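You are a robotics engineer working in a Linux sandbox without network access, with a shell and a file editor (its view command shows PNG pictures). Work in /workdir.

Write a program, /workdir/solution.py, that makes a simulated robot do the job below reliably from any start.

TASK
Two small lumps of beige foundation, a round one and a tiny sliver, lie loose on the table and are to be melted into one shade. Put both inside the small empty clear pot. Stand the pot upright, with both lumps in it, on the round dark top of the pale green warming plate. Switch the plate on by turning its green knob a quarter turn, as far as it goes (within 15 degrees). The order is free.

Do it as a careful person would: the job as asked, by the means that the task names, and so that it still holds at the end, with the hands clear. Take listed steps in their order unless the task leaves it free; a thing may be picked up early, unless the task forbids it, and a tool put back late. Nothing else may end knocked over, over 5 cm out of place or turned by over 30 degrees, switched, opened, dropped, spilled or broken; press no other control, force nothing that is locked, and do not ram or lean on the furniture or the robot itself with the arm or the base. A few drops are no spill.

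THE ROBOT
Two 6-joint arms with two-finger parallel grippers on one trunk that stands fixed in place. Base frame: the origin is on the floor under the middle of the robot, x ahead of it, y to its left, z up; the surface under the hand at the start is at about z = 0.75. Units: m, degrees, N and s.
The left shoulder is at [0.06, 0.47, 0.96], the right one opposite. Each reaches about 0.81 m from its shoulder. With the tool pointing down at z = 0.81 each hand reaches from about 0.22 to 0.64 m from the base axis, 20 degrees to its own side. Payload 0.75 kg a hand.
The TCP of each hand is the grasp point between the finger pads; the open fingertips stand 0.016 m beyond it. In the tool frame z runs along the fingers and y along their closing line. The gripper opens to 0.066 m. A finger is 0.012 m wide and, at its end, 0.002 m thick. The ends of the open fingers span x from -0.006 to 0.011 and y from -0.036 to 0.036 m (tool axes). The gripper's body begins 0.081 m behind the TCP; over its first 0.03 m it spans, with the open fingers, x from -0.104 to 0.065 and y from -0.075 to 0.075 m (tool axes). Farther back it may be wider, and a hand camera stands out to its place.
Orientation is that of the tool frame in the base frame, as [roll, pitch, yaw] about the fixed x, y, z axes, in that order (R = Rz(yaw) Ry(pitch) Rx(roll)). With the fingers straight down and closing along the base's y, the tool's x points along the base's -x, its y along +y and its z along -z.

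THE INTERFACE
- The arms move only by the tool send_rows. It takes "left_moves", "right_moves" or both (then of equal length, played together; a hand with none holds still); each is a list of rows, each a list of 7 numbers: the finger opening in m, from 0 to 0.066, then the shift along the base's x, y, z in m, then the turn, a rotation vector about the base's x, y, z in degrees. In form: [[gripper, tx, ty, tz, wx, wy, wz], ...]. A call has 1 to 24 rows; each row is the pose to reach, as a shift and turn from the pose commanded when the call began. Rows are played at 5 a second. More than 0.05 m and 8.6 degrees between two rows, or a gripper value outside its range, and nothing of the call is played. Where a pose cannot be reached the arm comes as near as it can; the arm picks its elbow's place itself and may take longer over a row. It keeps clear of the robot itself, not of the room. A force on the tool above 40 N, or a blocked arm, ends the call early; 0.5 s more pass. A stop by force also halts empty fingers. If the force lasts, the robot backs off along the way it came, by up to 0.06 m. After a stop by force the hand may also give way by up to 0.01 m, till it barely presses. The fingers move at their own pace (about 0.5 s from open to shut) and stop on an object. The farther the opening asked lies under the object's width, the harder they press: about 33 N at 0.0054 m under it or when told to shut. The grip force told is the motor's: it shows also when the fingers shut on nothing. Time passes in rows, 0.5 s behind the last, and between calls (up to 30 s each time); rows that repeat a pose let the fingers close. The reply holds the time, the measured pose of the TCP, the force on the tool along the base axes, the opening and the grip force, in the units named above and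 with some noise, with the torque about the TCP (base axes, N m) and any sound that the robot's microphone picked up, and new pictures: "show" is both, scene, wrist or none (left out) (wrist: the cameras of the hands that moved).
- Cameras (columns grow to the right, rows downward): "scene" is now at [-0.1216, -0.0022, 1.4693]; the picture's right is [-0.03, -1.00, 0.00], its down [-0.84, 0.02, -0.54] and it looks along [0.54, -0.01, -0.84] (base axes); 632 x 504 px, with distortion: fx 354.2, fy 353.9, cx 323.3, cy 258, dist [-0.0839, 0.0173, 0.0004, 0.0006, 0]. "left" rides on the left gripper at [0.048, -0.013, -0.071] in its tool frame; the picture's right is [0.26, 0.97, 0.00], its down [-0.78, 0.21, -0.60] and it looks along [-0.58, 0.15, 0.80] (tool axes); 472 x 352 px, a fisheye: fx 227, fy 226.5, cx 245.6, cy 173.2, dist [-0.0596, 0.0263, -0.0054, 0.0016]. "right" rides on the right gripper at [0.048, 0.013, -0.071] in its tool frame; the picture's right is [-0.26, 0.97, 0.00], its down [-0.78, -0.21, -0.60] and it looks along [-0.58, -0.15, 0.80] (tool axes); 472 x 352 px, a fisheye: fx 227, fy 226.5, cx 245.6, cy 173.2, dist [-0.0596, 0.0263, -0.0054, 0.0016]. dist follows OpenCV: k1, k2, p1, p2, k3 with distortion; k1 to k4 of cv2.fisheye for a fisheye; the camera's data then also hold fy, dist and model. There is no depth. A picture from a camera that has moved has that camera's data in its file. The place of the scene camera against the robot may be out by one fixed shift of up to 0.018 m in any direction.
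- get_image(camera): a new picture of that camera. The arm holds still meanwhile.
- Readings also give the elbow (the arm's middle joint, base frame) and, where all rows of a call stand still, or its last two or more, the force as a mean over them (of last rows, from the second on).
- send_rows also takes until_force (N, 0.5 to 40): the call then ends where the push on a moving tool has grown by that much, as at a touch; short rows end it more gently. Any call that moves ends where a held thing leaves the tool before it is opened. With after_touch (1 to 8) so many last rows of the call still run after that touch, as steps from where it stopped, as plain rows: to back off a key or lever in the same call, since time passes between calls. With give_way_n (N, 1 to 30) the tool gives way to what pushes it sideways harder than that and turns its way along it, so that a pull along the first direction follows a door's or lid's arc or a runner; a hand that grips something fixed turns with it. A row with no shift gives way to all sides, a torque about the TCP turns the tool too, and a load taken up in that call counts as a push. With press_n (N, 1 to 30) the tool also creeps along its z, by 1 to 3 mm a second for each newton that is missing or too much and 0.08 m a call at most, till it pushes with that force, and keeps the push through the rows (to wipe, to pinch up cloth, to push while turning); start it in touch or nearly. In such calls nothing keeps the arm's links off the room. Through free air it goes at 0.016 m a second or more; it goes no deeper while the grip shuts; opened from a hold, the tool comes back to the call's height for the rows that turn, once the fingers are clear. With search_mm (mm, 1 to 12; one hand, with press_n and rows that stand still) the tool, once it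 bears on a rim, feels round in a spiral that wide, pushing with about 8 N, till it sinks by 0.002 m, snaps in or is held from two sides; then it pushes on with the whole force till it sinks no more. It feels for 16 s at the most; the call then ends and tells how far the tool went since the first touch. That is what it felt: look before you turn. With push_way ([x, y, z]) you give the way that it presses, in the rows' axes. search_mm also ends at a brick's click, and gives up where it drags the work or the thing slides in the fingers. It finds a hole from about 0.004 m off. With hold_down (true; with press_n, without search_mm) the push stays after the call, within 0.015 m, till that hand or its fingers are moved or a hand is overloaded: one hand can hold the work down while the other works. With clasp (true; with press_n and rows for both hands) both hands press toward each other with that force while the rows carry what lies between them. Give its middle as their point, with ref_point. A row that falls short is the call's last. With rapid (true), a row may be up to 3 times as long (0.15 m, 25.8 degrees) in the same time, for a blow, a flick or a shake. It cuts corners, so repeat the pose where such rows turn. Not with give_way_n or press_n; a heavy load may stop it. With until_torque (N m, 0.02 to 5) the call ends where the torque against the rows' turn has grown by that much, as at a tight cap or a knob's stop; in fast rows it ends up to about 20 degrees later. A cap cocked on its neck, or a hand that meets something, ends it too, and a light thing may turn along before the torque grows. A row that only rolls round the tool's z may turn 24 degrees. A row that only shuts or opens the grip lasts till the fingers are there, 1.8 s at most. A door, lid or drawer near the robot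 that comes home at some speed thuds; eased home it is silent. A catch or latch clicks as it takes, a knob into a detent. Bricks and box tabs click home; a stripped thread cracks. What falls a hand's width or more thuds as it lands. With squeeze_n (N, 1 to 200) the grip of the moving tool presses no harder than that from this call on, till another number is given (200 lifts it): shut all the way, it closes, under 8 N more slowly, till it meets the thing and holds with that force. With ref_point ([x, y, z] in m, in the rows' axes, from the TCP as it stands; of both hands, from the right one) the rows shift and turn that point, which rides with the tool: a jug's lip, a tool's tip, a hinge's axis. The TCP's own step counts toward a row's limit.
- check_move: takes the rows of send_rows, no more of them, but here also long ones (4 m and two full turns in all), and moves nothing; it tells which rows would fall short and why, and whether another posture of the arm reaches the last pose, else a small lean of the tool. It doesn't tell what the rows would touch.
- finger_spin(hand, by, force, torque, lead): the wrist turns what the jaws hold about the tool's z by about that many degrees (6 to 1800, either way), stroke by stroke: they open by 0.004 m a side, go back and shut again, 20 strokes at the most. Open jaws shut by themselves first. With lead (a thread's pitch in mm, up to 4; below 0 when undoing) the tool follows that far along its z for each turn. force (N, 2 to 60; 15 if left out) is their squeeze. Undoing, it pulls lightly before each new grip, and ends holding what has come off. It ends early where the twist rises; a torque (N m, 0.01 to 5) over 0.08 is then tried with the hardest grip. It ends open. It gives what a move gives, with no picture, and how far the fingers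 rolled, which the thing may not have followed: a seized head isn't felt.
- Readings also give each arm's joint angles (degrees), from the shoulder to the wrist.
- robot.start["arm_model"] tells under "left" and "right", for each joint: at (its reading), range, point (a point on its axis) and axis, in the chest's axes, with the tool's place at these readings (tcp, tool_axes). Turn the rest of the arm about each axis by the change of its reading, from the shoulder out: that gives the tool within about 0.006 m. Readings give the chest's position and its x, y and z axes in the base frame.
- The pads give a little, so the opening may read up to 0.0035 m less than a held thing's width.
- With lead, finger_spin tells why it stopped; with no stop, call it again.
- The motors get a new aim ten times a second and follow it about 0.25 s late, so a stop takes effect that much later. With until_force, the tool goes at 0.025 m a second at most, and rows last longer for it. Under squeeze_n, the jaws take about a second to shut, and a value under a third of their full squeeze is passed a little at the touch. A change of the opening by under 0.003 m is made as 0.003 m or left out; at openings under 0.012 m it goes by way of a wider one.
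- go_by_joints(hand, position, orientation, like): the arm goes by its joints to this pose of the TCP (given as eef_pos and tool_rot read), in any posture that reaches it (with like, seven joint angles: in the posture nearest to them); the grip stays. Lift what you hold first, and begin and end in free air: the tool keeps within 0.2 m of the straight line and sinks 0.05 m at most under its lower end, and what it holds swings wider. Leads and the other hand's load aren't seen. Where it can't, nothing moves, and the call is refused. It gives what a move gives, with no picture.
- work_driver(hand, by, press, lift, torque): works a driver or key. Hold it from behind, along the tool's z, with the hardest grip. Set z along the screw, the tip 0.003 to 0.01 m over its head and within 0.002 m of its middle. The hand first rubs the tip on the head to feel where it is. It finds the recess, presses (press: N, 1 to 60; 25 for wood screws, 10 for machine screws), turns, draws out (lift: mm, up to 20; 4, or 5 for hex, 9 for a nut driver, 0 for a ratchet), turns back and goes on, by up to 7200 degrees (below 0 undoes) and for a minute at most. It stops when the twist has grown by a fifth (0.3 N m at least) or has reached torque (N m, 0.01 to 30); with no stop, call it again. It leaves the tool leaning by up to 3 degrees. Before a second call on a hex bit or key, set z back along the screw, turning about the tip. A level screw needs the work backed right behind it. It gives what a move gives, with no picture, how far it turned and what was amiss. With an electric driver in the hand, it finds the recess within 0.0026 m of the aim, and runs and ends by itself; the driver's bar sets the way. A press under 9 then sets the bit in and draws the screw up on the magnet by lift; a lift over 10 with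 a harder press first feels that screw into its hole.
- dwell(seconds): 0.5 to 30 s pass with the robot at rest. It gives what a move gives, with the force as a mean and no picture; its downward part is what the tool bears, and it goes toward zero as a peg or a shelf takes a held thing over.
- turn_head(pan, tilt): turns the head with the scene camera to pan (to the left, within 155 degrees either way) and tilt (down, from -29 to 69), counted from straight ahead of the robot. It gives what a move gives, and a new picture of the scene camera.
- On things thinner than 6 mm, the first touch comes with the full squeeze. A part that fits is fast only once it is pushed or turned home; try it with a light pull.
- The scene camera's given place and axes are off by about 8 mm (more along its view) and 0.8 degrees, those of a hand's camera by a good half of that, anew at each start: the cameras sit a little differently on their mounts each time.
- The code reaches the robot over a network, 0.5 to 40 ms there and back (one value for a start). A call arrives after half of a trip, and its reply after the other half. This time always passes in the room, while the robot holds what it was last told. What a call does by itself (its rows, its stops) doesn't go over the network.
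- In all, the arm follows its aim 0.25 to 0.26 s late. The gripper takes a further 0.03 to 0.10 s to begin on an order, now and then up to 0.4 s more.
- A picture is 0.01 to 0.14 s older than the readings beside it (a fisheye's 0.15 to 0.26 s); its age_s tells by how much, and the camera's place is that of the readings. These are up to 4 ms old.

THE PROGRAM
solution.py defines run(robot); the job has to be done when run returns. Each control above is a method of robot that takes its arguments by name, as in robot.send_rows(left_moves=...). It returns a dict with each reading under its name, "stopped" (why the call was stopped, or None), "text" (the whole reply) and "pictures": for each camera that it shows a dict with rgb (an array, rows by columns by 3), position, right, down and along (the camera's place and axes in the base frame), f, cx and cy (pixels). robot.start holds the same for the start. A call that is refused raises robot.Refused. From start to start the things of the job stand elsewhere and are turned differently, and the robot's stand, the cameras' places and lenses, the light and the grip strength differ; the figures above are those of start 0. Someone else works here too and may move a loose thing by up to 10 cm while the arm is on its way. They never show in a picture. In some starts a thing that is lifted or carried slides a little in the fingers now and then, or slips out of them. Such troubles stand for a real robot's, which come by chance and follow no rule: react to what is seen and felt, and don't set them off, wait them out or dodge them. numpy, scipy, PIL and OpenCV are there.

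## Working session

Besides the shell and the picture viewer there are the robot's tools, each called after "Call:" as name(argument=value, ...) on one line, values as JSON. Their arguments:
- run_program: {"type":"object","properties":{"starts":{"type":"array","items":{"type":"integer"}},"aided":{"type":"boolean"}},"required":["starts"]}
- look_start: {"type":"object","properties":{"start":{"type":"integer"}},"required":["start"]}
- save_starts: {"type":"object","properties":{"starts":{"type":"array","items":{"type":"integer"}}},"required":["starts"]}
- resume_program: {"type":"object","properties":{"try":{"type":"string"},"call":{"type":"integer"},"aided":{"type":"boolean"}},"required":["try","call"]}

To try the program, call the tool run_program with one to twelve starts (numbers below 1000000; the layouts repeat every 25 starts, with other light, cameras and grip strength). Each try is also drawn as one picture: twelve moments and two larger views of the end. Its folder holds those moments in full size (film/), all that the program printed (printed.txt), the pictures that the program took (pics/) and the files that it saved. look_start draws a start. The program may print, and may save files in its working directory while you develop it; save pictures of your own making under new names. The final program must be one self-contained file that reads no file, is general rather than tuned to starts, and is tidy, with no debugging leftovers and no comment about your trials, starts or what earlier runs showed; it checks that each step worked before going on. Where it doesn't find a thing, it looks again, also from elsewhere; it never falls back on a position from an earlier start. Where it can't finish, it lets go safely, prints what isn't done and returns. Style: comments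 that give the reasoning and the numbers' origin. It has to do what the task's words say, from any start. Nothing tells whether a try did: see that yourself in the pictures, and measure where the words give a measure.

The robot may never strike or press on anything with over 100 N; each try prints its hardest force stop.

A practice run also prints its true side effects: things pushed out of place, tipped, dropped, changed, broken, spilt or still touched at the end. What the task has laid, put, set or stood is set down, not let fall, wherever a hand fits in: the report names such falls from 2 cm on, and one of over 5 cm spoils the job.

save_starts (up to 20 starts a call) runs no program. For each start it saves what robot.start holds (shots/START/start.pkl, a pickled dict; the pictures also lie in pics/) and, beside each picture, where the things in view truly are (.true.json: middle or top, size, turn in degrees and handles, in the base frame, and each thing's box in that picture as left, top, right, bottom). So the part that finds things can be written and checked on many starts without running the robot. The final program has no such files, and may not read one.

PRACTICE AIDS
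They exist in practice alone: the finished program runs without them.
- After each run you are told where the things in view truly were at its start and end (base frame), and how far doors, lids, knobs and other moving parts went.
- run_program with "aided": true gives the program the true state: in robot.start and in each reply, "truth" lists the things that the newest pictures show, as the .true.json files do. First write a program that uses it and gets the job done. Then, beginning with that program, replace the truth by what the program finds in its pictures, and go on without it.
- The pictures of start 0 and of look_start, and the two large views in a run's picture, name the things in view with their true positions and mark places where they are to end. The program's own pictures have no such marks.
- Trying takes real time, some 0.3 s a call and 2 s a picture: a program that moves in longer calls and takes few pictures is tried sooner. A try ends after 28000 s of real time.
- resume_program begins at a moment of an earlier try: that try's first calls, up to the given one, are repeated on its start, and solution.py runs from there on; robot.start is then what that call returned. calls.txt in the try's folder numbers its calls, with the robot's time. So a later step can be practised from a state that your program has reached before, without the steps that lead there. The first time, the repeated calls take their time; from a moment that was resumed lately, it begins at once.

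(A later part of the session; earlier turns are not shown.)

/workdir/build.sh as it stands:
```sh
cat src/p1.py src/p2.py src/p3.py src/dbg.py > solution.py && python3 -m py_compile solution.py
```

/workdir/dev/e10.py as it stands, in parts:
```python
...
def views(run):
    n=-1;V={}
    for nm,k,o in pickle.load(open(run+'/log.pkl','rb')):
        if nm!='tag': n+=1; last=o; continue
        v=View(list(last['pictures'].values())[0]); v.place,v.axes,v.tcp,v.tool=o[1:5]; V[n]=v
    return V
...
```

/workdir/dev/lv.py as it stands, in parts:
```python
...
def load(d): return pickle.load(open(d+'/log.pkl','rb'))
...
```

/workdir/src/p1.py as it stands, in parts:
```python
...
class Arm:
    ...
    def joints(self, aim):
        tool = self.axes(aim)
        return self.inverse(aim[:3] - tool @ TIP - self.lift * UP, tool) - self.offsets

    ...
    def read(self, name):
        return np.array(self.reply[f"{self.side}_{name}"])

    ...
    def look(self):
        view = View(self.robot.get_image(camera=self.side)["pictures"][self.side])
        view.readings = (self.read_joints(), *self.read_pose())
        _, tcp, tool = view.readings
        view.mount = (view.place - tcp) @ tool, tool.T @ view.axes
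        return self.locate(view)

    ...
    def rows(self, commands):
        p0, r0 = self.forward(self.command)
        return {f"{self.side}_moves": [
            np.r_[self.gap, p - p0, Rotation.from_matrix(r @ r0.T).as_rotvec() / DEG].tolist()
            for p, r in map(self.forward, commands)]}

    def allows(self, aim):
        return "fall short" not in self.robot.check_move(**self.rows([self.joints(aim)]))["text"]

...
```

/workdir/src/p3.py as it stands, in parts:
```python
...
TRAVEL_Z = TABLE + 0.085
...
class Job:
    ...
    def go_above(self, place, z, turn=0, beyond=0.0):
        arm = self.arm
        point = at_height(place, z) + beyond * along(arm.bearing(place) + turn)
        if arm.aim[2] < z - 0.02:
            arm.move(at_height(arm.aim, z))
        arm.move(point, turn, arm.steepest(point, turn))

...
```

```bash
cd /workdir; head -c 29000 src/p3.py
```

```text
LUMPS = ("sliver", "round")
RADIUS = {"sliver": 0.005, "round": 0.0075, "pot": POT_R}
TRAVEL_Z = TABLE + 0.085
HIGH_Z = TABLE + 0.125
CARRY_Z = TABLE + 0.068
LOW_Z = TABLE + 0.046
IN_FINGERS = {"sliver": 8, "round": 60}


class Job:
    def __init__(self, robot):
        self.robot = robot
        self.arms = [Arm(robot, side) for side in ("left", "right")]
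        self.arm = None
        self.sightings = []
        self.places = {}
        self.disc = self.knob = self.disc_home = self.room = None
        self.scene_shift = np.zeros(3)
        self.calibrated = self.switched_on = self.on_plate = False
        self.in_pot = set()
        self.handled = set()
        self.held = None
        self.sliver_heading = 0.0

    # Looking round.

    def scene(self, pan):
        view = View(self.robot.turn_head(pan=pan, tilt=50)["pictures"]["scene"])
        view.place += self.scene_shift
        return view

    def survey(self):
        for arm in [self.arm] if self.arm else self.arms:
            arm.park()
        wanted = {*LUMPS, *([] if self.in_pot else ["pot"])} - self.in_pot
        self.sightings, plate = [], None
        for pan in (0, 22, -22):
            view = self.scene(pan)
            bare = open_table(view)
            openness = ndimage.uniform_filter(bare * 1.0, 45)
            ranked = [(lump["clear"] * openness[cell(lump["place"])] - 0.45, self.identify(lump), lump["place"])
                      for lump in find_lumps(view)]
            ranked += [(score * min(openness[cell(place)] / 0.6, 1) - 0.42, "pot", place)
                       for score, place in find_rims(view, GRID)]
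            self.sightings += [(name, place) for margin, name, place in sorted(ranked, key=lambda r: -r[0]) if margin > 0]
            if pan == 0:
                for name, place in self.sightings:
                    bare |= np.linalg.norm((GRID - place)[..., :2], axis=-1) < RADIUS["pot" if self.in_pot else name] + 0.016
                self.room = ndimage.distance_transform_edt(ndimage.binary_closing(bare, iterations=2)) * CELL
            plate = plate or find_plate(view)
            if plate and wanted <= {name for name, _ in self.sightings}:
                break
        dbg('survey', pan, [(k, mm(v[:2]).round().tolist()) for k, v in self.sightings], plate and mm(plate)[:, :2].round().tolist())
        for name, place in self.sightings:
            if name not in self.places or not self.sighted(self.places[name], 0.025):
                self.places[name] = place
        if plate and (self.disc_home is None or apart(plate[0], self.disc) > 0.025):
            self.disc, self.knob = plate
            self.disc_home, self.switched_on = None, False
        if self.disc is None:
            raise Setback("the warming plate is not to be seen")
        self.arm = self.arm or min(self.arms, key=lambda arm: apart(arm.shoulder, self.disc))

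    def identify(self, lump):
        """Which of the two lumps this is."""
        flattened = "sliver" in self.handled - self.in_pot and lump["size"][0] < 0.013
        return "sliver" if flattened else lump["kind"]

    def sighted(self, place, within):
        return any(apart(place, seen) < within for _, seen in self.sightings)

    def go_above(self, place, z, turn=0, beyond=0.0):
        arm = self.arm
        point = at_height(place, z) + beyond * along(arm.bearing(place) + turn)
        if arm.aim[2] < z - 0.02:
            arm.move(at_height(arm.aim, z))
        arm.move(point, turn, arm.steepest(point, turn))

    def spot(self, view, name, near, within=0.15):
        if name == "pot":
            span = np.arange(-within - 0.02, within + 0.02, 0.001)
            filled = "round" in self.handled and self.held is None
            found = [(score, place) for score, place in find_rims(view, table_grid(near[0] + span, near[1] + span), filled)
                     if apart(place, near) < within and score > (0.25 if apart(place, near) < 0.008 else 0.42)]
            if not found:
                return None
            dbg('pot', ['%.2f' % f[0] for f in found], mm(found[0][1]))
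            return fit_pot(view, found[0][1])
        pot = self.places.get("pot", np.zeros(3))
        found = [lump for lump in find_lumps(view) if self.identify(lump) == name and apart(lump["place"], near) < within
                 and (not self.in_pot or apart(lump["place"], pot) > POT_R)]
        if not found:
            return None
        lump = max(found, key=lambda lump: lump["clear"] - 3 * apart(lump["place"], near))
        if name == "sliver":
            outline = view.on_level(lump["pixels"], lump["place"][2])[:, :2]
            smear = 0.006 * (view.place - lump["place"])[:2] / (view.place - lump["place"])[2]
            self.sliver_heading = heading(np.linalg.eigh(np.cov(outline.T) - np.outer(smear, smear) / 12)[1][:, 1])
        dbg(name, mm(lump['place']), mm(lump['size']), '%.2f' % lump['clear'], '%.0f' % self.sliver_heading)
        return lump["place"]

    def in_reach(self, place):
        return place[0] > 0.22 and 0.25 < apart(place, self.arm.shoulder) < 0.7

    def locate(self, name, z=TRAVEL_Z):
        """Stand over a thing and measure its place; if it is gone, search the table for it."""
        home = self.places.get(name, np.array([0.33, self.arm.shoulder[1] / 5, TABLE]))
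        sweep = [p for p in [*(home + circle(0.08, 0, 5)), *(home + circle(0.17, 0, 9))] if self.room[cell(p)] > 0.015]
        others = [place for _, place in sorted(self.sightings, key=lambda seen: seen[0] != name)[:4]]
        for place in filter(self.in_reach, [home, *sweep[:5]] if self.held else [home, *others, *sweep]):
            for _ in range(3):
                self.go_above(place, z if apart(place, home) < 0.03 else max(z, CARRY_Z), beyond=0.015)
                view = self.arm.look()
                expected, place = place, self.spot(view, name, place)
                if place is None or not self.in_reach(place):
                    break
                if apart(place, expected) < 0.012:
                    self.places[name] = place
                    return view
        raise NotFound(f"the {name} is not to be found")

    # Calibration.

    def calibrate_camera(self):
        arm = self.arm
        view = arm.look()
        corners = np.array([[0.009, side * arm.opening() / 2, TIP[2]] for side in (-1, 1)])
        seen = [finger_corner(view, corner) for corner in corners]

        def miss(shift):
            arm.camera_shift = shift / 1000
            return (arm.locate(view).project(view.tcp + corners @ view.tool.T) - seen).ravel()

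        fit = optimize.least_squares(miss, np.zeros(3))
        dbg('cam', fit.x, fit.fun)
        good = np.abs(fit.fun).max() < 2.5 and np.linalg.norm(fit.x) < 15
        arm.camera_shift = fit.x / 1000 * good
        return good

    def calibrate(self):
        arm = self.arm
        sighting = next((place for name, place in self.sightings if name == "round"), None)
        self.locate("round", HIGH_Z)
        place = self.places["round"]
        arm.grip(OPEN)
        for turn in (-40, -80, 0, 40, 80):
            self.go_above(place, TRAVEL_Z, turn * np.sign(arm.shoulder[1]))
            if self.calibrate_camera():
                break
        arm.grip(0.04)
        sights = []
        for turn, dip, distance in ((-70, 90, 0.06), (-60, 62, 0.10), (0, 62, 0.10), (60, 62, 0.10),
                                    (70, 90, 0.06), (0, 90, 0.12), (0, 90, 0.03)):
            dip = min(dip, arm.steepest(place + distance * UP, turn))
            point = place - distance * arm.axes(np.r_[place, turn, dip])[:, 2]
            if arm.joints(np.r_[point, turn, dip])[2] < 44 * DEG:
                turn /= 2
                dip = min(dip, arm.steepest(place + distance * UP, turn))
                point = place - distance * arm.axes(np.r_[place, turn, dip])[:, 2]
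            arm.move(point, turn, dip)
            view = arm.look()
            lumps = [lump for lump in find_lumps(view) if lump["kind"] == "round" and apart(lump["place"], place) < 0.035]
            sights += [(view, lump["pixel"]) for lump in lumps[:1]]

        def miss(x):
            arm.offsets, arm.lift = np.r_[0, x[:5]] * DEG, x[5] / 1000
            self.places["round"] = mark = place + np.r_[x[6:], 0] / 1000
            errors = [(arm.locate(v).project(mark) - pixel) / v.pixels_per_mm(mark) for v, pixel in sights]
            return np.r_[np.ravel(errors) / 0.6, (x[:6] - [-0.7, 0, 0, 0, 0, 0]) / [0.8, 0.6, 2.5, 1.5, 1.5, 3]]

        fit = optimize.least_squares(miss, np.zeros(8), loss="soft_l1", f_scale=2)
        dbg('offsets', fit.x, fit.fun[:-6] * 0.6)
        if len(sights) < 5 or np.sqrt(np.mean(miss(fit.x) ** 2)) > 2.5:
            miss(np.zeros(8))
            raise Setback("the views of the round lump do not agree")
        measured = self.places["round"]
        dbg('true', mm(measured - self.robot.true('sand foundation piece')))
        if sighting is not None:
            self.scene_shift += at_height(measured - sighting, 0)
            dbg('shift', mm(self.scene_shift))
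            self.places = {}
            self.survey()
            if not self.sighted(measured, 0.006):
                self.scene_shift[:] = 0
                raise Setback("the round lump has moved")
            self.places["round"] = measured
        self.calibrated = True

    # The plate and its knob.

    def measure_plate(self, search):
        view = self.arm.look()
        knob, knob_quality = fit_cylinder(view, self.knob, KNOB_R, KNOB_H, search)
        green = sample(colours(view)[1], view.project(knob + circle(0.005, 0.005, 12))).mean()
        disc, disc_quality = fit_cylinder(view, self.disc - 0.002 * UP + knob - self.knob, DISC_R, 0.002, 0.016)
        t = self.robot.true
        dbg('knob', mm(knob - t('knob') + .007 * UP), '%.2f %.3f' % (knob_quality, green), 'disc', mm(disc + .002 * UP - t('plate top')), '%.2f' % disc_quality, mm(apart(knob, disc)))
        if knob_quality < 0.4 or green < 0.012 or disc_quality < 0.25 or abs(apart(knob, disc) - KNOB_TO_DISC) > 0.012:
            raise Setback("the warming plate is not where it was")
        level = (knob[2] + disc[2]) / 2
        self.knob = view.on_level(view.project(knob), level)
        facing = heading(view.on_level(view.project(disc), level) - self.knob)
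        self.disc = self.knob + KNOB_TO_DISC * along(facing) + (DISC_Z - KNOB_Z) * UP
        if self.disc_home is None:
            self.disc_home = self.disc
        turned = wrap(facing + 153 - pointer_heading(view, knob))
        dbg('turned %.0f' % turned, self.robot.T.get('warming plate knob', {}).get('now'), self.robot.T.get('warming plate top', {}).get('yaw'), mm(t('plate top')))
        return turned

    def view_plate(self):
        arm = self.arm
        point = at_height(self.knob, HIGH_Z) - 0.03 * along(arm.bearing(self.knob))
        if arm.aim[2] < HIGH_Z - 0.01:
            arm.move(at_height(arm.aim, HIGH_Z))
        arm.move(point, 0, min(arm.steepest(point, 0, self.knob_elbow()), 70))
        return self.measure_plate(0.035)

    def knob_elbow(self):
        arm = self.arm
        if arm.steepest(self.knob_grip(32), 32) > 65:
            return 48
        point = self.knob_grip(2)
        return next((elbow for elbow in (32, 34, 36) if arm.joints(np.r_[point, 2, arm.steepest(point, 2, elbow)])[1] < 80 * DEG), 38)

    def knob_grip(self, turn):
        """Where the fingertips go so that the knob's axis passes through the pads, just above the housing."""
        slant = np.cos(self.arm.steepest(self.knob, turn, 34) * DEG)
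        return self.knob + 0.007 * slant * along(self.arm.bearing(self.knob) + turn) + (0.004 + 0.005 * slant) * UP

    def work_knob(self, first, last, pull=0.0, squeeze=12):
        arm, elbow = self.arm, self.knob_elbow()
        arm.move(self.knob_grip(first) + 0.035 * UP, first, elbow=elbow)
        self.measure_plate(0.015)
        arm.move(self.knob_grip(first) + 0.015 * UP, elbow=elbow, step=0.01)
        arm.move(self.knob_grip(first), elbow=elbow, step=0.006, fine=True)
        dbg('knob grip', first, last, mm(pull), 'e', elbow, 'dip %.0f' % arm.aim[4], mm(arm.tip() - arm.aim[:3]))
        if abs(arm.grip(0, squeeze) - 2 * KNOB_R) > 0.004:
            raise Setback("the fingers did not close on the knob")
        self.knob, self.disc = (p - pull * along(arm.bearing(self.knob)) for p in (self.knob, self.disc))
        with contextlib.suppress(Setback):
            arm.move(self.knob_grip(last), last, elbow=elbow, step=0.004, free=False)
        arm.grip(0.036)
        arm.move(arm.aim[:3] + 0.06 * UP, elbow=elbow, step=0.015)
        return self.measure_plate(0.02)

    def draw_plate(self, distance):
        distance = min(distance, 0.041 - apart(self.disc, self.disc_home))
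        if distance > 0.008:
            self.work_knob(6, 6, distance, squeeze=25)

    def switch_on(self):
        arm = self.arm
        arm.grip(0.036)
        turned = self.view_plate()
        trails_clockwise = wrap(heading(self.disc - self.knob) - arm.bearing(self.knob)) > 0
        self.draw_plate(max(apart(self.knob, arm.shoulder) - 0.715,
                            (apart(self.disc, arm.shoulder) - 0.745) * trails_clockwise))
        squeeze, at_stop = 12, False
        for _ in range(9):
            widest = next((t for t in (32, 27, 22) if arm.steepest(self.knob_grip(t), t, self.knob_elbow()) > 37), 17)
            stroke = np.clip(105 - turned, 12, widest - 2)
            before, turned = turned, self.work_knob(2 + stroke, 2, squeeze=squeeze)
            stroke += 2 - arm.aim[3]
            at_stop = turned > 80 and before + stroke > 102
            if at_stop:
                break
            if turned - before < stroke / 2:
                squeeze = min(2 * squeeze, 33)
        self.draw_plate(apart(self.disc, arm.shoulder) - 0.745)
        arm.fold()
        if not at_stop:
            raise Setback(f"the knob stands at {turned:.0f} degrees")
        self.switched_on = True

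    # Picking up and setting down on the table.

    def clearance(self, points, name):
        """How far the nearest other thing is from these points on the table."""
        others = [other for other in self.places if other != name and other not in self.in_pot]
        return min(min([self.room[cell(p)]] + [apart(p, self.places[o]) - RADIUS[o] for o in others]) for p in points)

    def finger_room(self, name, place, turn):
        across = along(self.arm.bearing(place) + turn + 90)
        return self.clearance([place + across * side * (RADIUS[name] + 0.016) for side in (-1, 1)], name)

    def best_turn(self, name):
        arm, place = self.arm, at_height(self.places[name], TABLE)

        def cost(turn):
            askew = abs(wrap(arm.bearing(place) + turn + 90 - self.sliver_heading, 180)) if name == "sliver" else 0
            return 0.2 * abs(turn) + askew + 4000 * max(0.022 - self.finger_room(name, place, turn), 0)

        for turn in sorted(range(-90, 91, 10), key=cost):
            dip = arm.steepest(place + 0.03 * UP, turn)
            if dip > 45 and arm.allows(np.r_[place - 0.01 * UP, turn, dip]):
                return turn, dip
        raise Setback(f"the {name} is out of reach")

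    def pick(self, name, turn, dip):
        arm = self.arm
        slant = np.cos(dip * DEG)
        floor = TABLE + 0.005 * slant
        place = self.places[name]
        beyond = along(arm.bearing(place) + turn) * slant * (0.007 if name == "pot" else 0.004)
        arm.grip(2 * RADIUS[name] + 0.018)
        arm.move(at_height(place + beyond, max(arm.aim[2], TRAVEL_Z)), turn, dip)
        arm.move(at_height(place + beyond, floor + 0.035))
        place = self.spot(arm.look(), name, place, 0.012)
        if place is None:
            raise Setback(f"the {name} is not where it was")
        arm.move(at_height(place + beyond, floor + 0.022), step=0.01, fine=True)
        arm.move(at_height(place + beyond, floor + 0.005), step=0.008)
        felt = arm.touch_down() - floor
        if felt > 0.009:
            raise Setback(f"a finger came down on something beside the {name}")
        if dip > 70:
            arm.lift -= felt
            arm.aim[2] -= felt
        else:
            floor += felt
        if name != "pot":
            area, outline = beige_at(arm.look(), place, RADIUS[name] + 0.007)
            if area < 10:
                raise Setback(f"the {name} is not between the fingers")
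            place, width = outline.mean(0), 4 * np.std(outline @ arm.pose()[1][:, 1])
            dbg('down', area, mm(place - arm.tip()), mm(width))
        self.places[name] = place
        arm.move(at_height(place + beyond, floor + (0.0006 if name == "sliver" else 0.0012)), fine=True)
        self.held = name
        gap = arm.grip(0, 12) if name == "pot" else arm.grip(0.7 * width, 1.5) if name == "round" else arm.grip(np.clip(width - 0.0035, 0.003, 0.007))
        dbg('grip', name, turn, '%.0f' % dip, mm(gap), arm.read('grasp_force'), mm(arm.tip() - arm.aim[:3]))
        self.handled.add(name)
        arm.move(at_height(arm.aim, floor + 0.03 if name == "pot" else LOW_Z), step=0.01)
        dbg('lifted', mm(arm.opening()), arm.read('grasp_force'))
        if name == "pot":
            came_up = arm.opening() > POT_R
        else:
            view = arm.look()
            came_up = self.beige_on_fingers(view) > IN_FINGERS[name] or name == "sliver" and beige_at(view, place, 0.007)[0] < 10
        if not came_up:
            self.held = None
            raise Setback(f"the {name} did not come up")

    def beige_on_fingers(self, view, radius=0.007):
        """The larger of the beige areas at the two fingertips."""
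        tip, tool = self.arm.pose()
        half = max(self.arm.opening() / 2 + radius - 0.009, 0)
        area = max(beige_at(view, tip + tool @ [0, side * half, radius - 0.009], radius)[0] for side in (-1, 1))
        dbg('in fingers', self.held, area, 'gap', mm(self.arm.opening()), 'true z', mm(self.robot.true('almond foundation p' if self.held == 'sliver' else 'sand foundation p')[2]))
        return area

    def carry(self, point, dip=None):
        """Move a held thing as low as what lies on the way allows."""
        arm = self.arm
        if min(self.room[cell(p)] for p in np.linspace(arm.aim[:3], point, 30)) < 0.02:
            arm.move(at_height(arm.aim, CARRY_Z), step=0.015)
            arm.move(at_height(point, CARRY_Z), dip=dip, step=0.02)
        arm.move(point, dip=dip, step=0.02)

    def set_pot_down(self, place):
        arm = self.arm
        slant = np.cos(arm.aim[4] * DEG)
        point = place + along(arm.bearing(place) + arm.aim[3]) * 0.007 * slant + 0.005 * slant * UP
        arm.move(point + 0.012 * UP, step=0.008)
        felt = arm.touch_down() - point[2]
        dbg('set down', mm(felt), mm(arm.tip() - point), mm(arm.opening()), arm.read_joints() / DEG)
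        if arm.opening() < POT_R:
            raise Setback("the pot has slipped out of the fingers")
        arm.grip(0.048)
        self.held, self.places["pot"], self.on_plate = None, place, apart(place, self.disc) < DISC_R
        arm.fold()
        arm.move(at_height(arm.aim, max(arm.aim[2], place[2] + 0.07)), step=0.015)

    def suits_pot(self, place, dip):
        """Whether the pot can be taken from there with the hand in line with the arm at this dip."""
        arm = self.arm
        behind = [place - d * along(arm.bearing(place)) for d in np.arange(0.04, 0.14 if dip < 55 else 0.05, 0.02)]
        return (self.finger_room("pot", place, 0) > 0.008 and self.clearance(behind, "pot") > 0.015
                and arm.allows(np.r_[at_height(place, TABLE - 0.008), 0, dip]))

    def shift_pot(self):
        """Take the pot to the nearest roomy part of the table."""
        arm, pot = self.arm, self.places["pot"]
        spots = [at_height(p, TABLE) for p in GRID[::5, ::5][self.room[::5, ::5] > 0.045]
                 if p[0] > 0.325 and 0.36 < apart(p, arm.shoulder) < 0.54 and self.clearance([p], "pot") > 0.05]
        spots.sort(key=lambda p: apart(p, pot))
        spot = next((p for p in spots[:60:3] if self.suits_pot(p, self.plate_stance()[1])), None)
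        if spot is None:
            raise Setback("there is no room to move the pot to")
        turn, dip = self.best_turn("pot")
        dbg('shift pot', mm(spot))
        self.pick("pot", turn, min(dip, arm.steepest(spot + 0.03 * UP, turn)))
        self.carry(at_height(spot, arm.aim[2]))
        self.set_pot_down(spot)

    # The lumps.

    def side_turn(self, place):
        return next((turn for turn in (70, 55, 40) if self.arm.steepest(at_height(place, LOW_Z), turn) > 65), 25)

    def look_into_pot(self):
        views = [self.locate("pot")]
        pot = self.places["pot"]
        for side in (-1, 1) if self.handled - {"pot"} else ():
            self.go_above(pot, LOW_Z, side * self.side_turn(pot))
            views.append(self.arm.look())
        areas, lines, outside = [], [], 0
        for view in views:
            foot = fit_pot(view, pot)
            area, patch = beige_at(view, foot + POT_H / 2 * UP, 0.017)
            outside = max(outside, beige_at(view, foot + POT_H / 2 * UP, 0.027)[0] - area)
            if area > 3:
                areas.append(area)
                lines.append((view.place - foot, patch.mean(0) - foot))
        self.content = crossing(lines) if len(lines) > 1 else np.zeros(3)
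        dbg('in pot', max(areas + [0]), areas, outside, mm(self.content), 'true', mm(self.robot.true('almond foundation p') - self.robot.true('sample pot') + 0.008 * UP), mm(self.robot.true('sand foundation p') - self.robot.true('sample pot') + 0.008 * UP))
        if len(lines) < 2 or np.hypot(*self.content[:2]) > POT_R:
            self.in_pot = set()
        elif max(areas) > 150 and "round" in self.handled:
            self.in_pot = {"round"} | (self.in_pot if outside < 6 else set())
        else:
            self.in_pot = {"sliver"}

    def mouth(self, depth):
        arm, pot = self.arm, self.places["pot"]
        slant = np.cos(arm.aim[4] * DEG)
        return pot + (POT_H - depth) * UP + slant * (0.004 * along(arm.bearing(pot) + arm.aim[3]) + 0.005 * UP)

    def settle_sliver(self):
        arm = self.arm
        for _ in range(3):
            if self.in_pot != {"sliver"} or self.content[2] < POT_H - 0.004:
                return
            pot, side = self.places["pot"], heading(self.content)
            widest = self.side_turn(pot)
            self.go_above(pot, LOW_Z, np.clip(wrap(side - arm.bearing(pot), 180), -widest, widest))
            arm.grip(0.002)
            self.held = "sliver"
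            dbg('settle')
            self.lower_to(self.mouth(0.006) + 0.004 * along(side))
            self.lower_to(self.mouth(0.003))
            self.let_go(self.mouth(0.003), 0.007)
            self.look_into_pot()

    def lower_to(self, point):
        self.arm.move(at_height(point, TABLE + POT_H + 0.012), step=0.01, fine=True)
        self.arm.move(point, step=0.005, fine=True)

    def sticks(self, point):
        arm = self.arm
        arm.move(at_height(point, TABLE + POT_H + 0.012), step=0.01)
        self.go_above(point, LOW_Z, arm.aim[3], beyond=0.008)
        if self.beige_on_fingers(arm.look()) > IN_FINGERS[self.held]:
            return True
        arm.grip(0.055)
        if self.beige_on_fingers(arm.look(), 0.011) < 2:
            return False
        turn = arm.aim[3]
        self.go_above(point, LOW_Z, turn - np.copysign(self.side_turn(point), turn), beyond=0.008)
        area = self.beige_on_fingers(arm.look(), 0.011)
        self.go_above(point, LOW_Z, turn)
        return area >= 2

    def let_go(self, point, dab):
        arm = self.arm
        pinch, wide = 0.003 if self.held == "sliver" else arm.gap, max(arm.opening() + 0.0055, 0.0125)
        for tries in range(10):
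            dbg('release', mm(arm.tip() - arm.aim[:3]), mm(arm.opening()), 'dip %.0f' % arm.aim[4])
            arm.grip(wide)
            if not self.sticks(point):
                self.held = None
                return
            arm.grip(wide)
            self.lower_to(point)
            arm.grip(pinch - 0.0002 * tries)
            arm.move(point - dab * UP, step=0.004, free=False)
            arm.move(point, step=0.004, fine=True)
        raise Setback(f"the {self.held} sticks to the fingers")

    def put_into_pot(self):
        arm = self.arm
        depth, dab = (0.003, 0.007) if self.held == "sliver" and not self.in_pot else (-0.001, 0.001)
        for _ in range(3):
            view = self.locate("pot", LOW_Z)
            if self.held == "round" and self.beige_on_fingers(view) < IN_FINGERS["round"]:
                self.held = None
                raise Setback("the round lump has slipped out of the fingers")
            point = self.mouth(depth) - at_height(self.content, 0) / 4
            self.lower_to(point)
            dbg('last look')
            if self.spot(arm.look(), "pot", self.places["pot"], 0.006) is not None:
                break
        self.let_go(point, dab)

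    def fill_pot(self):
        self.look_into_pot()
        for name in LUMPS:
            if name in self.in_pot:
                continue
            try:
                self.locate(name)
            except NotFound:
                if name == "round" or name not in self.handled:
                    raise
                print("Not confirmed: the sliver is nowhere on the table, but it does not show in the pot either.")
                self.in_pot.add(name)
                continue
            if min(apart(self.places[lump], self.places["pot"]) for lump in {name, "round"} - self.in_pot) < 0.048:
                self.shift_pot()
                self.locate(name)
            self.pick(name, *self.best_turn(name))
            self.put_into_pot()
            self.places[name] = self.places["pot"]
            expected = self.in_pot | {name}
            self.look_into_pot()
            self.settle_sliver()
            if self.in_pot != expected:
                raise Setback("a lump is not to be seen in the pot")

    # The pot onto the plate.

    def plate_stance(self):
        """The point of the disc nearest its middle that the hand can serve, and the dip for it."""
        arm = self.arm
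        out = along(arm.bearing(self.disc))
        for short in np.arange(0, 0.027, 0.002):
            point = self.disc + (0.005 - short) * out
            dip = min(arm.steepest(point), arm.steepest(point + 0.045 * UP))
            if dip < 60:
                dip = max(min(arm.steepest(point, 0, 32), 60), 38)
            q = arm.joints(np.r_[point, 0, dip])
            if q[1] < 80.5 * DEG and q[2] > 30 * DEG:
                return self.disc - short * out, dip
        self.switched_on = False
        raise Setback("the warming plate is out of reach")

    def put_pot_on_plate(self):
        arm = self.arm
        dip = min(self.plate_stance()[1], arm.steepest(self.places["pot"] + 0.06 * UP))
        if not self.suits_pot(self.places["pot"], dip):
            self.shift_pot()
            self.locate("pot")
            dip = min(self.plate_stance()[1], arm.steepest(self.places["pot"] + 0.06 * UP))
        self.pick("pot", 0, dip)
        arm.move(at_height(arm.aim, CARRY_Z), step=0.015)
        arm.move(self.plate_stance()[0] + 0.045 * UP, step=0.015)
        view = arm.look()
        disc, quality = fit_cylinder(view, self.disc - 0.002 * UP, DISC_R, 0.002, 0.012)
        dbg('disc', mm(disc + 0.002 * UP - self.disc), '%.2f' % quality)
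        if quality < 0.25 or apart(disc, self.disc) > 0.012:
            raise Setback("the warming plate is not where it was")
        self.set_pot_down(self.plate_stance()[0])

    def check(self):
        self.arm.grip(0.048)
        turned = self.view_plate()
        view = self.arm.look()
        self.arm.fold()
        area, outline = beige_at(view, at_height(self.places["pot"], self.disc[2] + 0.009), 0.02)
        dbg('check', area, area and mm(outline.mean(0) - self.disc), 'true', mm(self.robot.true('sample pot') - self.robot.true('plate top')))
        self.switched_on = turned > 80
        self.on_plate = area > 60 and apart(outline.mean(0), self.disc) < DISC_R - POT_R
        if not self.on_plate:
            raise Setback("the filled pot is not to be seen on the plate")
        if not self.switched_on:
            raise Setback(f"the knob stands at {turned:.0f} degrees")
        self.arm.park()

    def put_back(self):
        arm, place = self.arm, at_height(self.places[self.held], TABLE)
        if self.held == "pot" and arm.opening() < POT_R:
            self.places["pot"] = at_height(arm.tip(), TABLE)
            self.on_plate = apart(arm.tip(), self.disc) < DISC_R
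            self.in_pot -= set() if self.on_plate else {"sliver"}
            return
        arm.fold()
        self.carry(at_height(place, TABLE + 0.04))
        if self.held == "pot":
            self.set_pot_down(place)
        else:
            self.lower_to(place + 0.006 * UP)
            self.let_go(p
```

```bash
cd /workdir; tail -c +29001 src/p3.py; echo ------; cat src/dbg.py; cat dev/sum.py
```

```text
lace + 0.006 * UP, 0.004)

    def withdraw(self):
        arm = self.arm
        if self.held:
            self.put_back()
        self.held = None
        arm.grip(max(arm.gap, 0.04))
        arm.fold()
        arm.move(at_height(arm.aim, max(arm.aim[2], HIGH_Z)))

    def attempt(self):
        if self.arm:
            self.withdraw()
        self.survey()
        if not self.calibrated:
            self.calibrate()
        if not self.switched_on:
            self.switch_on()
        if not self.on_plate:
            self.fill_pot()
            self.put_pot_on_plate()
        self.check()

    def undone(self):
        return ([f"the {name} is not in the pot" for name in LUMPS if name not in self.in_pot]
                + ["the pot is not on the plate"] * (not self.on_plate)
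                + ["the plate is not switched on"] * (not self.switched_on))


def run(robot):
    job = Job(robot)
    for _ in range(12):
        try:
            return job.attempt()
        except (Setback, robot.Refused) as setback:
            print(f"Setback: {setback}")
            dbg('SETBACK', setback)
    if job.arm:
        with contextlib.suppress(Setback, robot.Refused):
            job.withdraw()
    print("Not done:", "; ".join(job.undone()) or "the last check")
------


import pickle, traceback
np.set_printoptions(precision=2, suppress=True, linewidth=170)
REC = []
def dbg(*a):
    print('[%d]' % (REC[0].n if REC else 0), *a, file=open('dbg.txt', 'a'))
def mm(x): return np.round(np.array(x, float) * 1000, 1)
class Rec:
    def __init__(s, robot):
        s.r = robot; s.log = [('start', {}, robot.start)]; s.Refused = robot.Refused; s.start = robot.start; s.n = 0; s.T = {}; s.note(robot.start)
    def note(s, o):
        for t in o.get('truth') or []:
            s.T[t['name'] + (' top' if 'top' in t else '')] = t
    def true(s, n):
        t = [t for k, t in s.T.items() if n in k]
        return np.array(t[0].get('centre', t[0].get('top'))) if t else np.full(3, np.nan)
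    def __getattr__(s, n):
        f = getattr(s.r, n)
        def g(**k):
            o = f(**k); s.log.append((n, k, o)); s.n += 1; s.note(o)
            return o
        return g
    def tag(s, t): s.log.append(('tag', {}, t))
_look = Arm.look
def _look2(s):
    v = _look(s); s.robot.tag(('view', v.place.copy(), v.axes.copy(), v.tcp.copy(), v.tool.copy(), float(s.read('finger_gap')))); return v
Arm.look = _look2
_run = run
def run(robot):
    rb = Rec(robot); REC[:] = [rb]
    try: _run(rb)
    finally: pickle.dump(rb.log, open('log.pkl', 'wb'))
"""sum.py NNN: verdict per start from the last truth seen (aided runs)"""
import sys,glob,pickle,numpy as np,re
for d in sorted(glob.glob('runs/%s_*'%sys.argv[1]),key=lambda d:int(d.split('start')[1])):
    T={};n=0;when={}
    for nm,k,o in pickle.load(open(d+'/log.pkl','rb')):
        if nm=='tag': continue
        n+=1
        tr={t['name']+(' top' if 'top' in t else ''):t for t in o.get('truth') or []}
        T.update(tr)
        for l in ('almond foundation piece','sand foundation piece'):
            if l in tr and 'sample pot' in tr: when[l]=(n,np.round((np.array(tr[l]['centre'])-tr['sample pot']['centre'])*1000).astype(int).tolist())
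    txt=open(d+'/dbg.txt').read()
    try: pot=np.round((np.array(T['sample pot']['centre'])-T['warming plate top']['top'])*1000).astype(int).tolist()
    except KeyError: pot=None
    print(d[5:],'calls',n,'pot',pot,'sliver',when.get('almond foundation piece'),'round',when.get('sand foundation piece'),'releases',txt.count('release'),'stops',txt.count('!!'),'shift',txt.count('shift pot'),'down',re.findall(r'set down (\S+)',txt),re.findall(r'(\[\d+\]) SETBACK (.*)',txt))
```

```bash
cd /workdir; cat > dev/cm2.py <<'E'
import sys,pickle,glob
d=glob.glob('runs/'+sys.argv[1])[0]
n=0;c=0
for nm,k,o in pickle.load(open(d+'/log.pkl','rb')):
    if nm=='tag': continue
    n+=1
    if nm=='check_move':
        c+=1
        if c<int(sys.argv[2]): print(n,[round(x,3) for x in list(k.values())[0][0]],o['text'][:420].replace('\n',' | '))
E
python dev/cm2.py 041_start48 9; grep -n "SETBACK" runs/041_start48/dbg.txt | head -3
```

```text
93 [0.036, 0.039, 0.012, -0.102, -35.47, -35.9, 5.335] every row is in reach
94 [0.036, 0.004, -0.012, -0.106, 1.427, 0.774, -0.335] every row is in reach
136 [0.048, -0.013, 0.014, -0.104, 1.232, -1.9, -39.35] every row is in reach
202 [0.055, -0.01, 0.017, -0.107, 1.384, 0.641, 0.702] every row is in reach
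251 [0.055, -0.004, 0.023, -0.062, -7.21, -57.727, -60.822] left hand would fall short: row 1 (row 1: joint 6 at its end (1 is at the shoulder); short by 0.013 m and 14.0 degrees; another posture of the arm reaches the last pose)
252 [0.055, -0.003, 0.022, -0.062, -7.221, -57.724, -60.817] left hand would fall short: row 1 (row 1: joint 6 at its end (1 is at the shoulder); short by 0.013 m and 14.0 degrees; another posture of the arm reaches the last pose)
253 [0.055, 0.007, 0.021, -0.062, -6.816, -57.681, -59.978] left hand would fall short: row 1 (row 1: joint 6 at its end (1 is at the shoulder); short by 0.013 m and 14.0 degrees; another posture of the arm reaches the last pose)
254 [0.055, 0.007, 0.032, -0.062, -6.312, -57.668, -59.213] left hand would fall short: row 1 (row 1: joint 6 at its end (1 is at the shoulder); short by 0.013 m and 14.0 degrees; another posture of the arm reaches the last pose)
84:[270] SETBACK there is no room to move the pot to
88:[302] SETBACK there is no room to move the pot to
92:[334] SETBACK there is no room to move the pot to
```

```bash
cd /workdir; python - <<'E'
import re
p=open('src/p1.py').read()
p=p.replace('''        return "fall short" not in self.robot.check_move(**self.rows([self.joints(aim)]))["text"]''','''        path = np.linspace(self.command, self.joints(aim), 13)[1:]
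        return "fall short" not in self.robot.check_move(**self.rows(path))["text"]''')
open('src/p1.py','w').write(p)
p=open('src/p3.py').read()
p=p.replace('''            views.append(self.arm.look())
        areas, lines''','''            views.append(self.arm.look())
        self.go_above(pot, TRAVEL_Z)
        areas, lines''')
p=p.replace('''        self.sliver_heading = 0.0
''','''        self.sliver_heading = 0.0
        self.content = np.zeros(3)
''')
open('src/p3.py','w').write(p)
E
sh build.sh; python -c "import solution"
```

```text
(no output)
```

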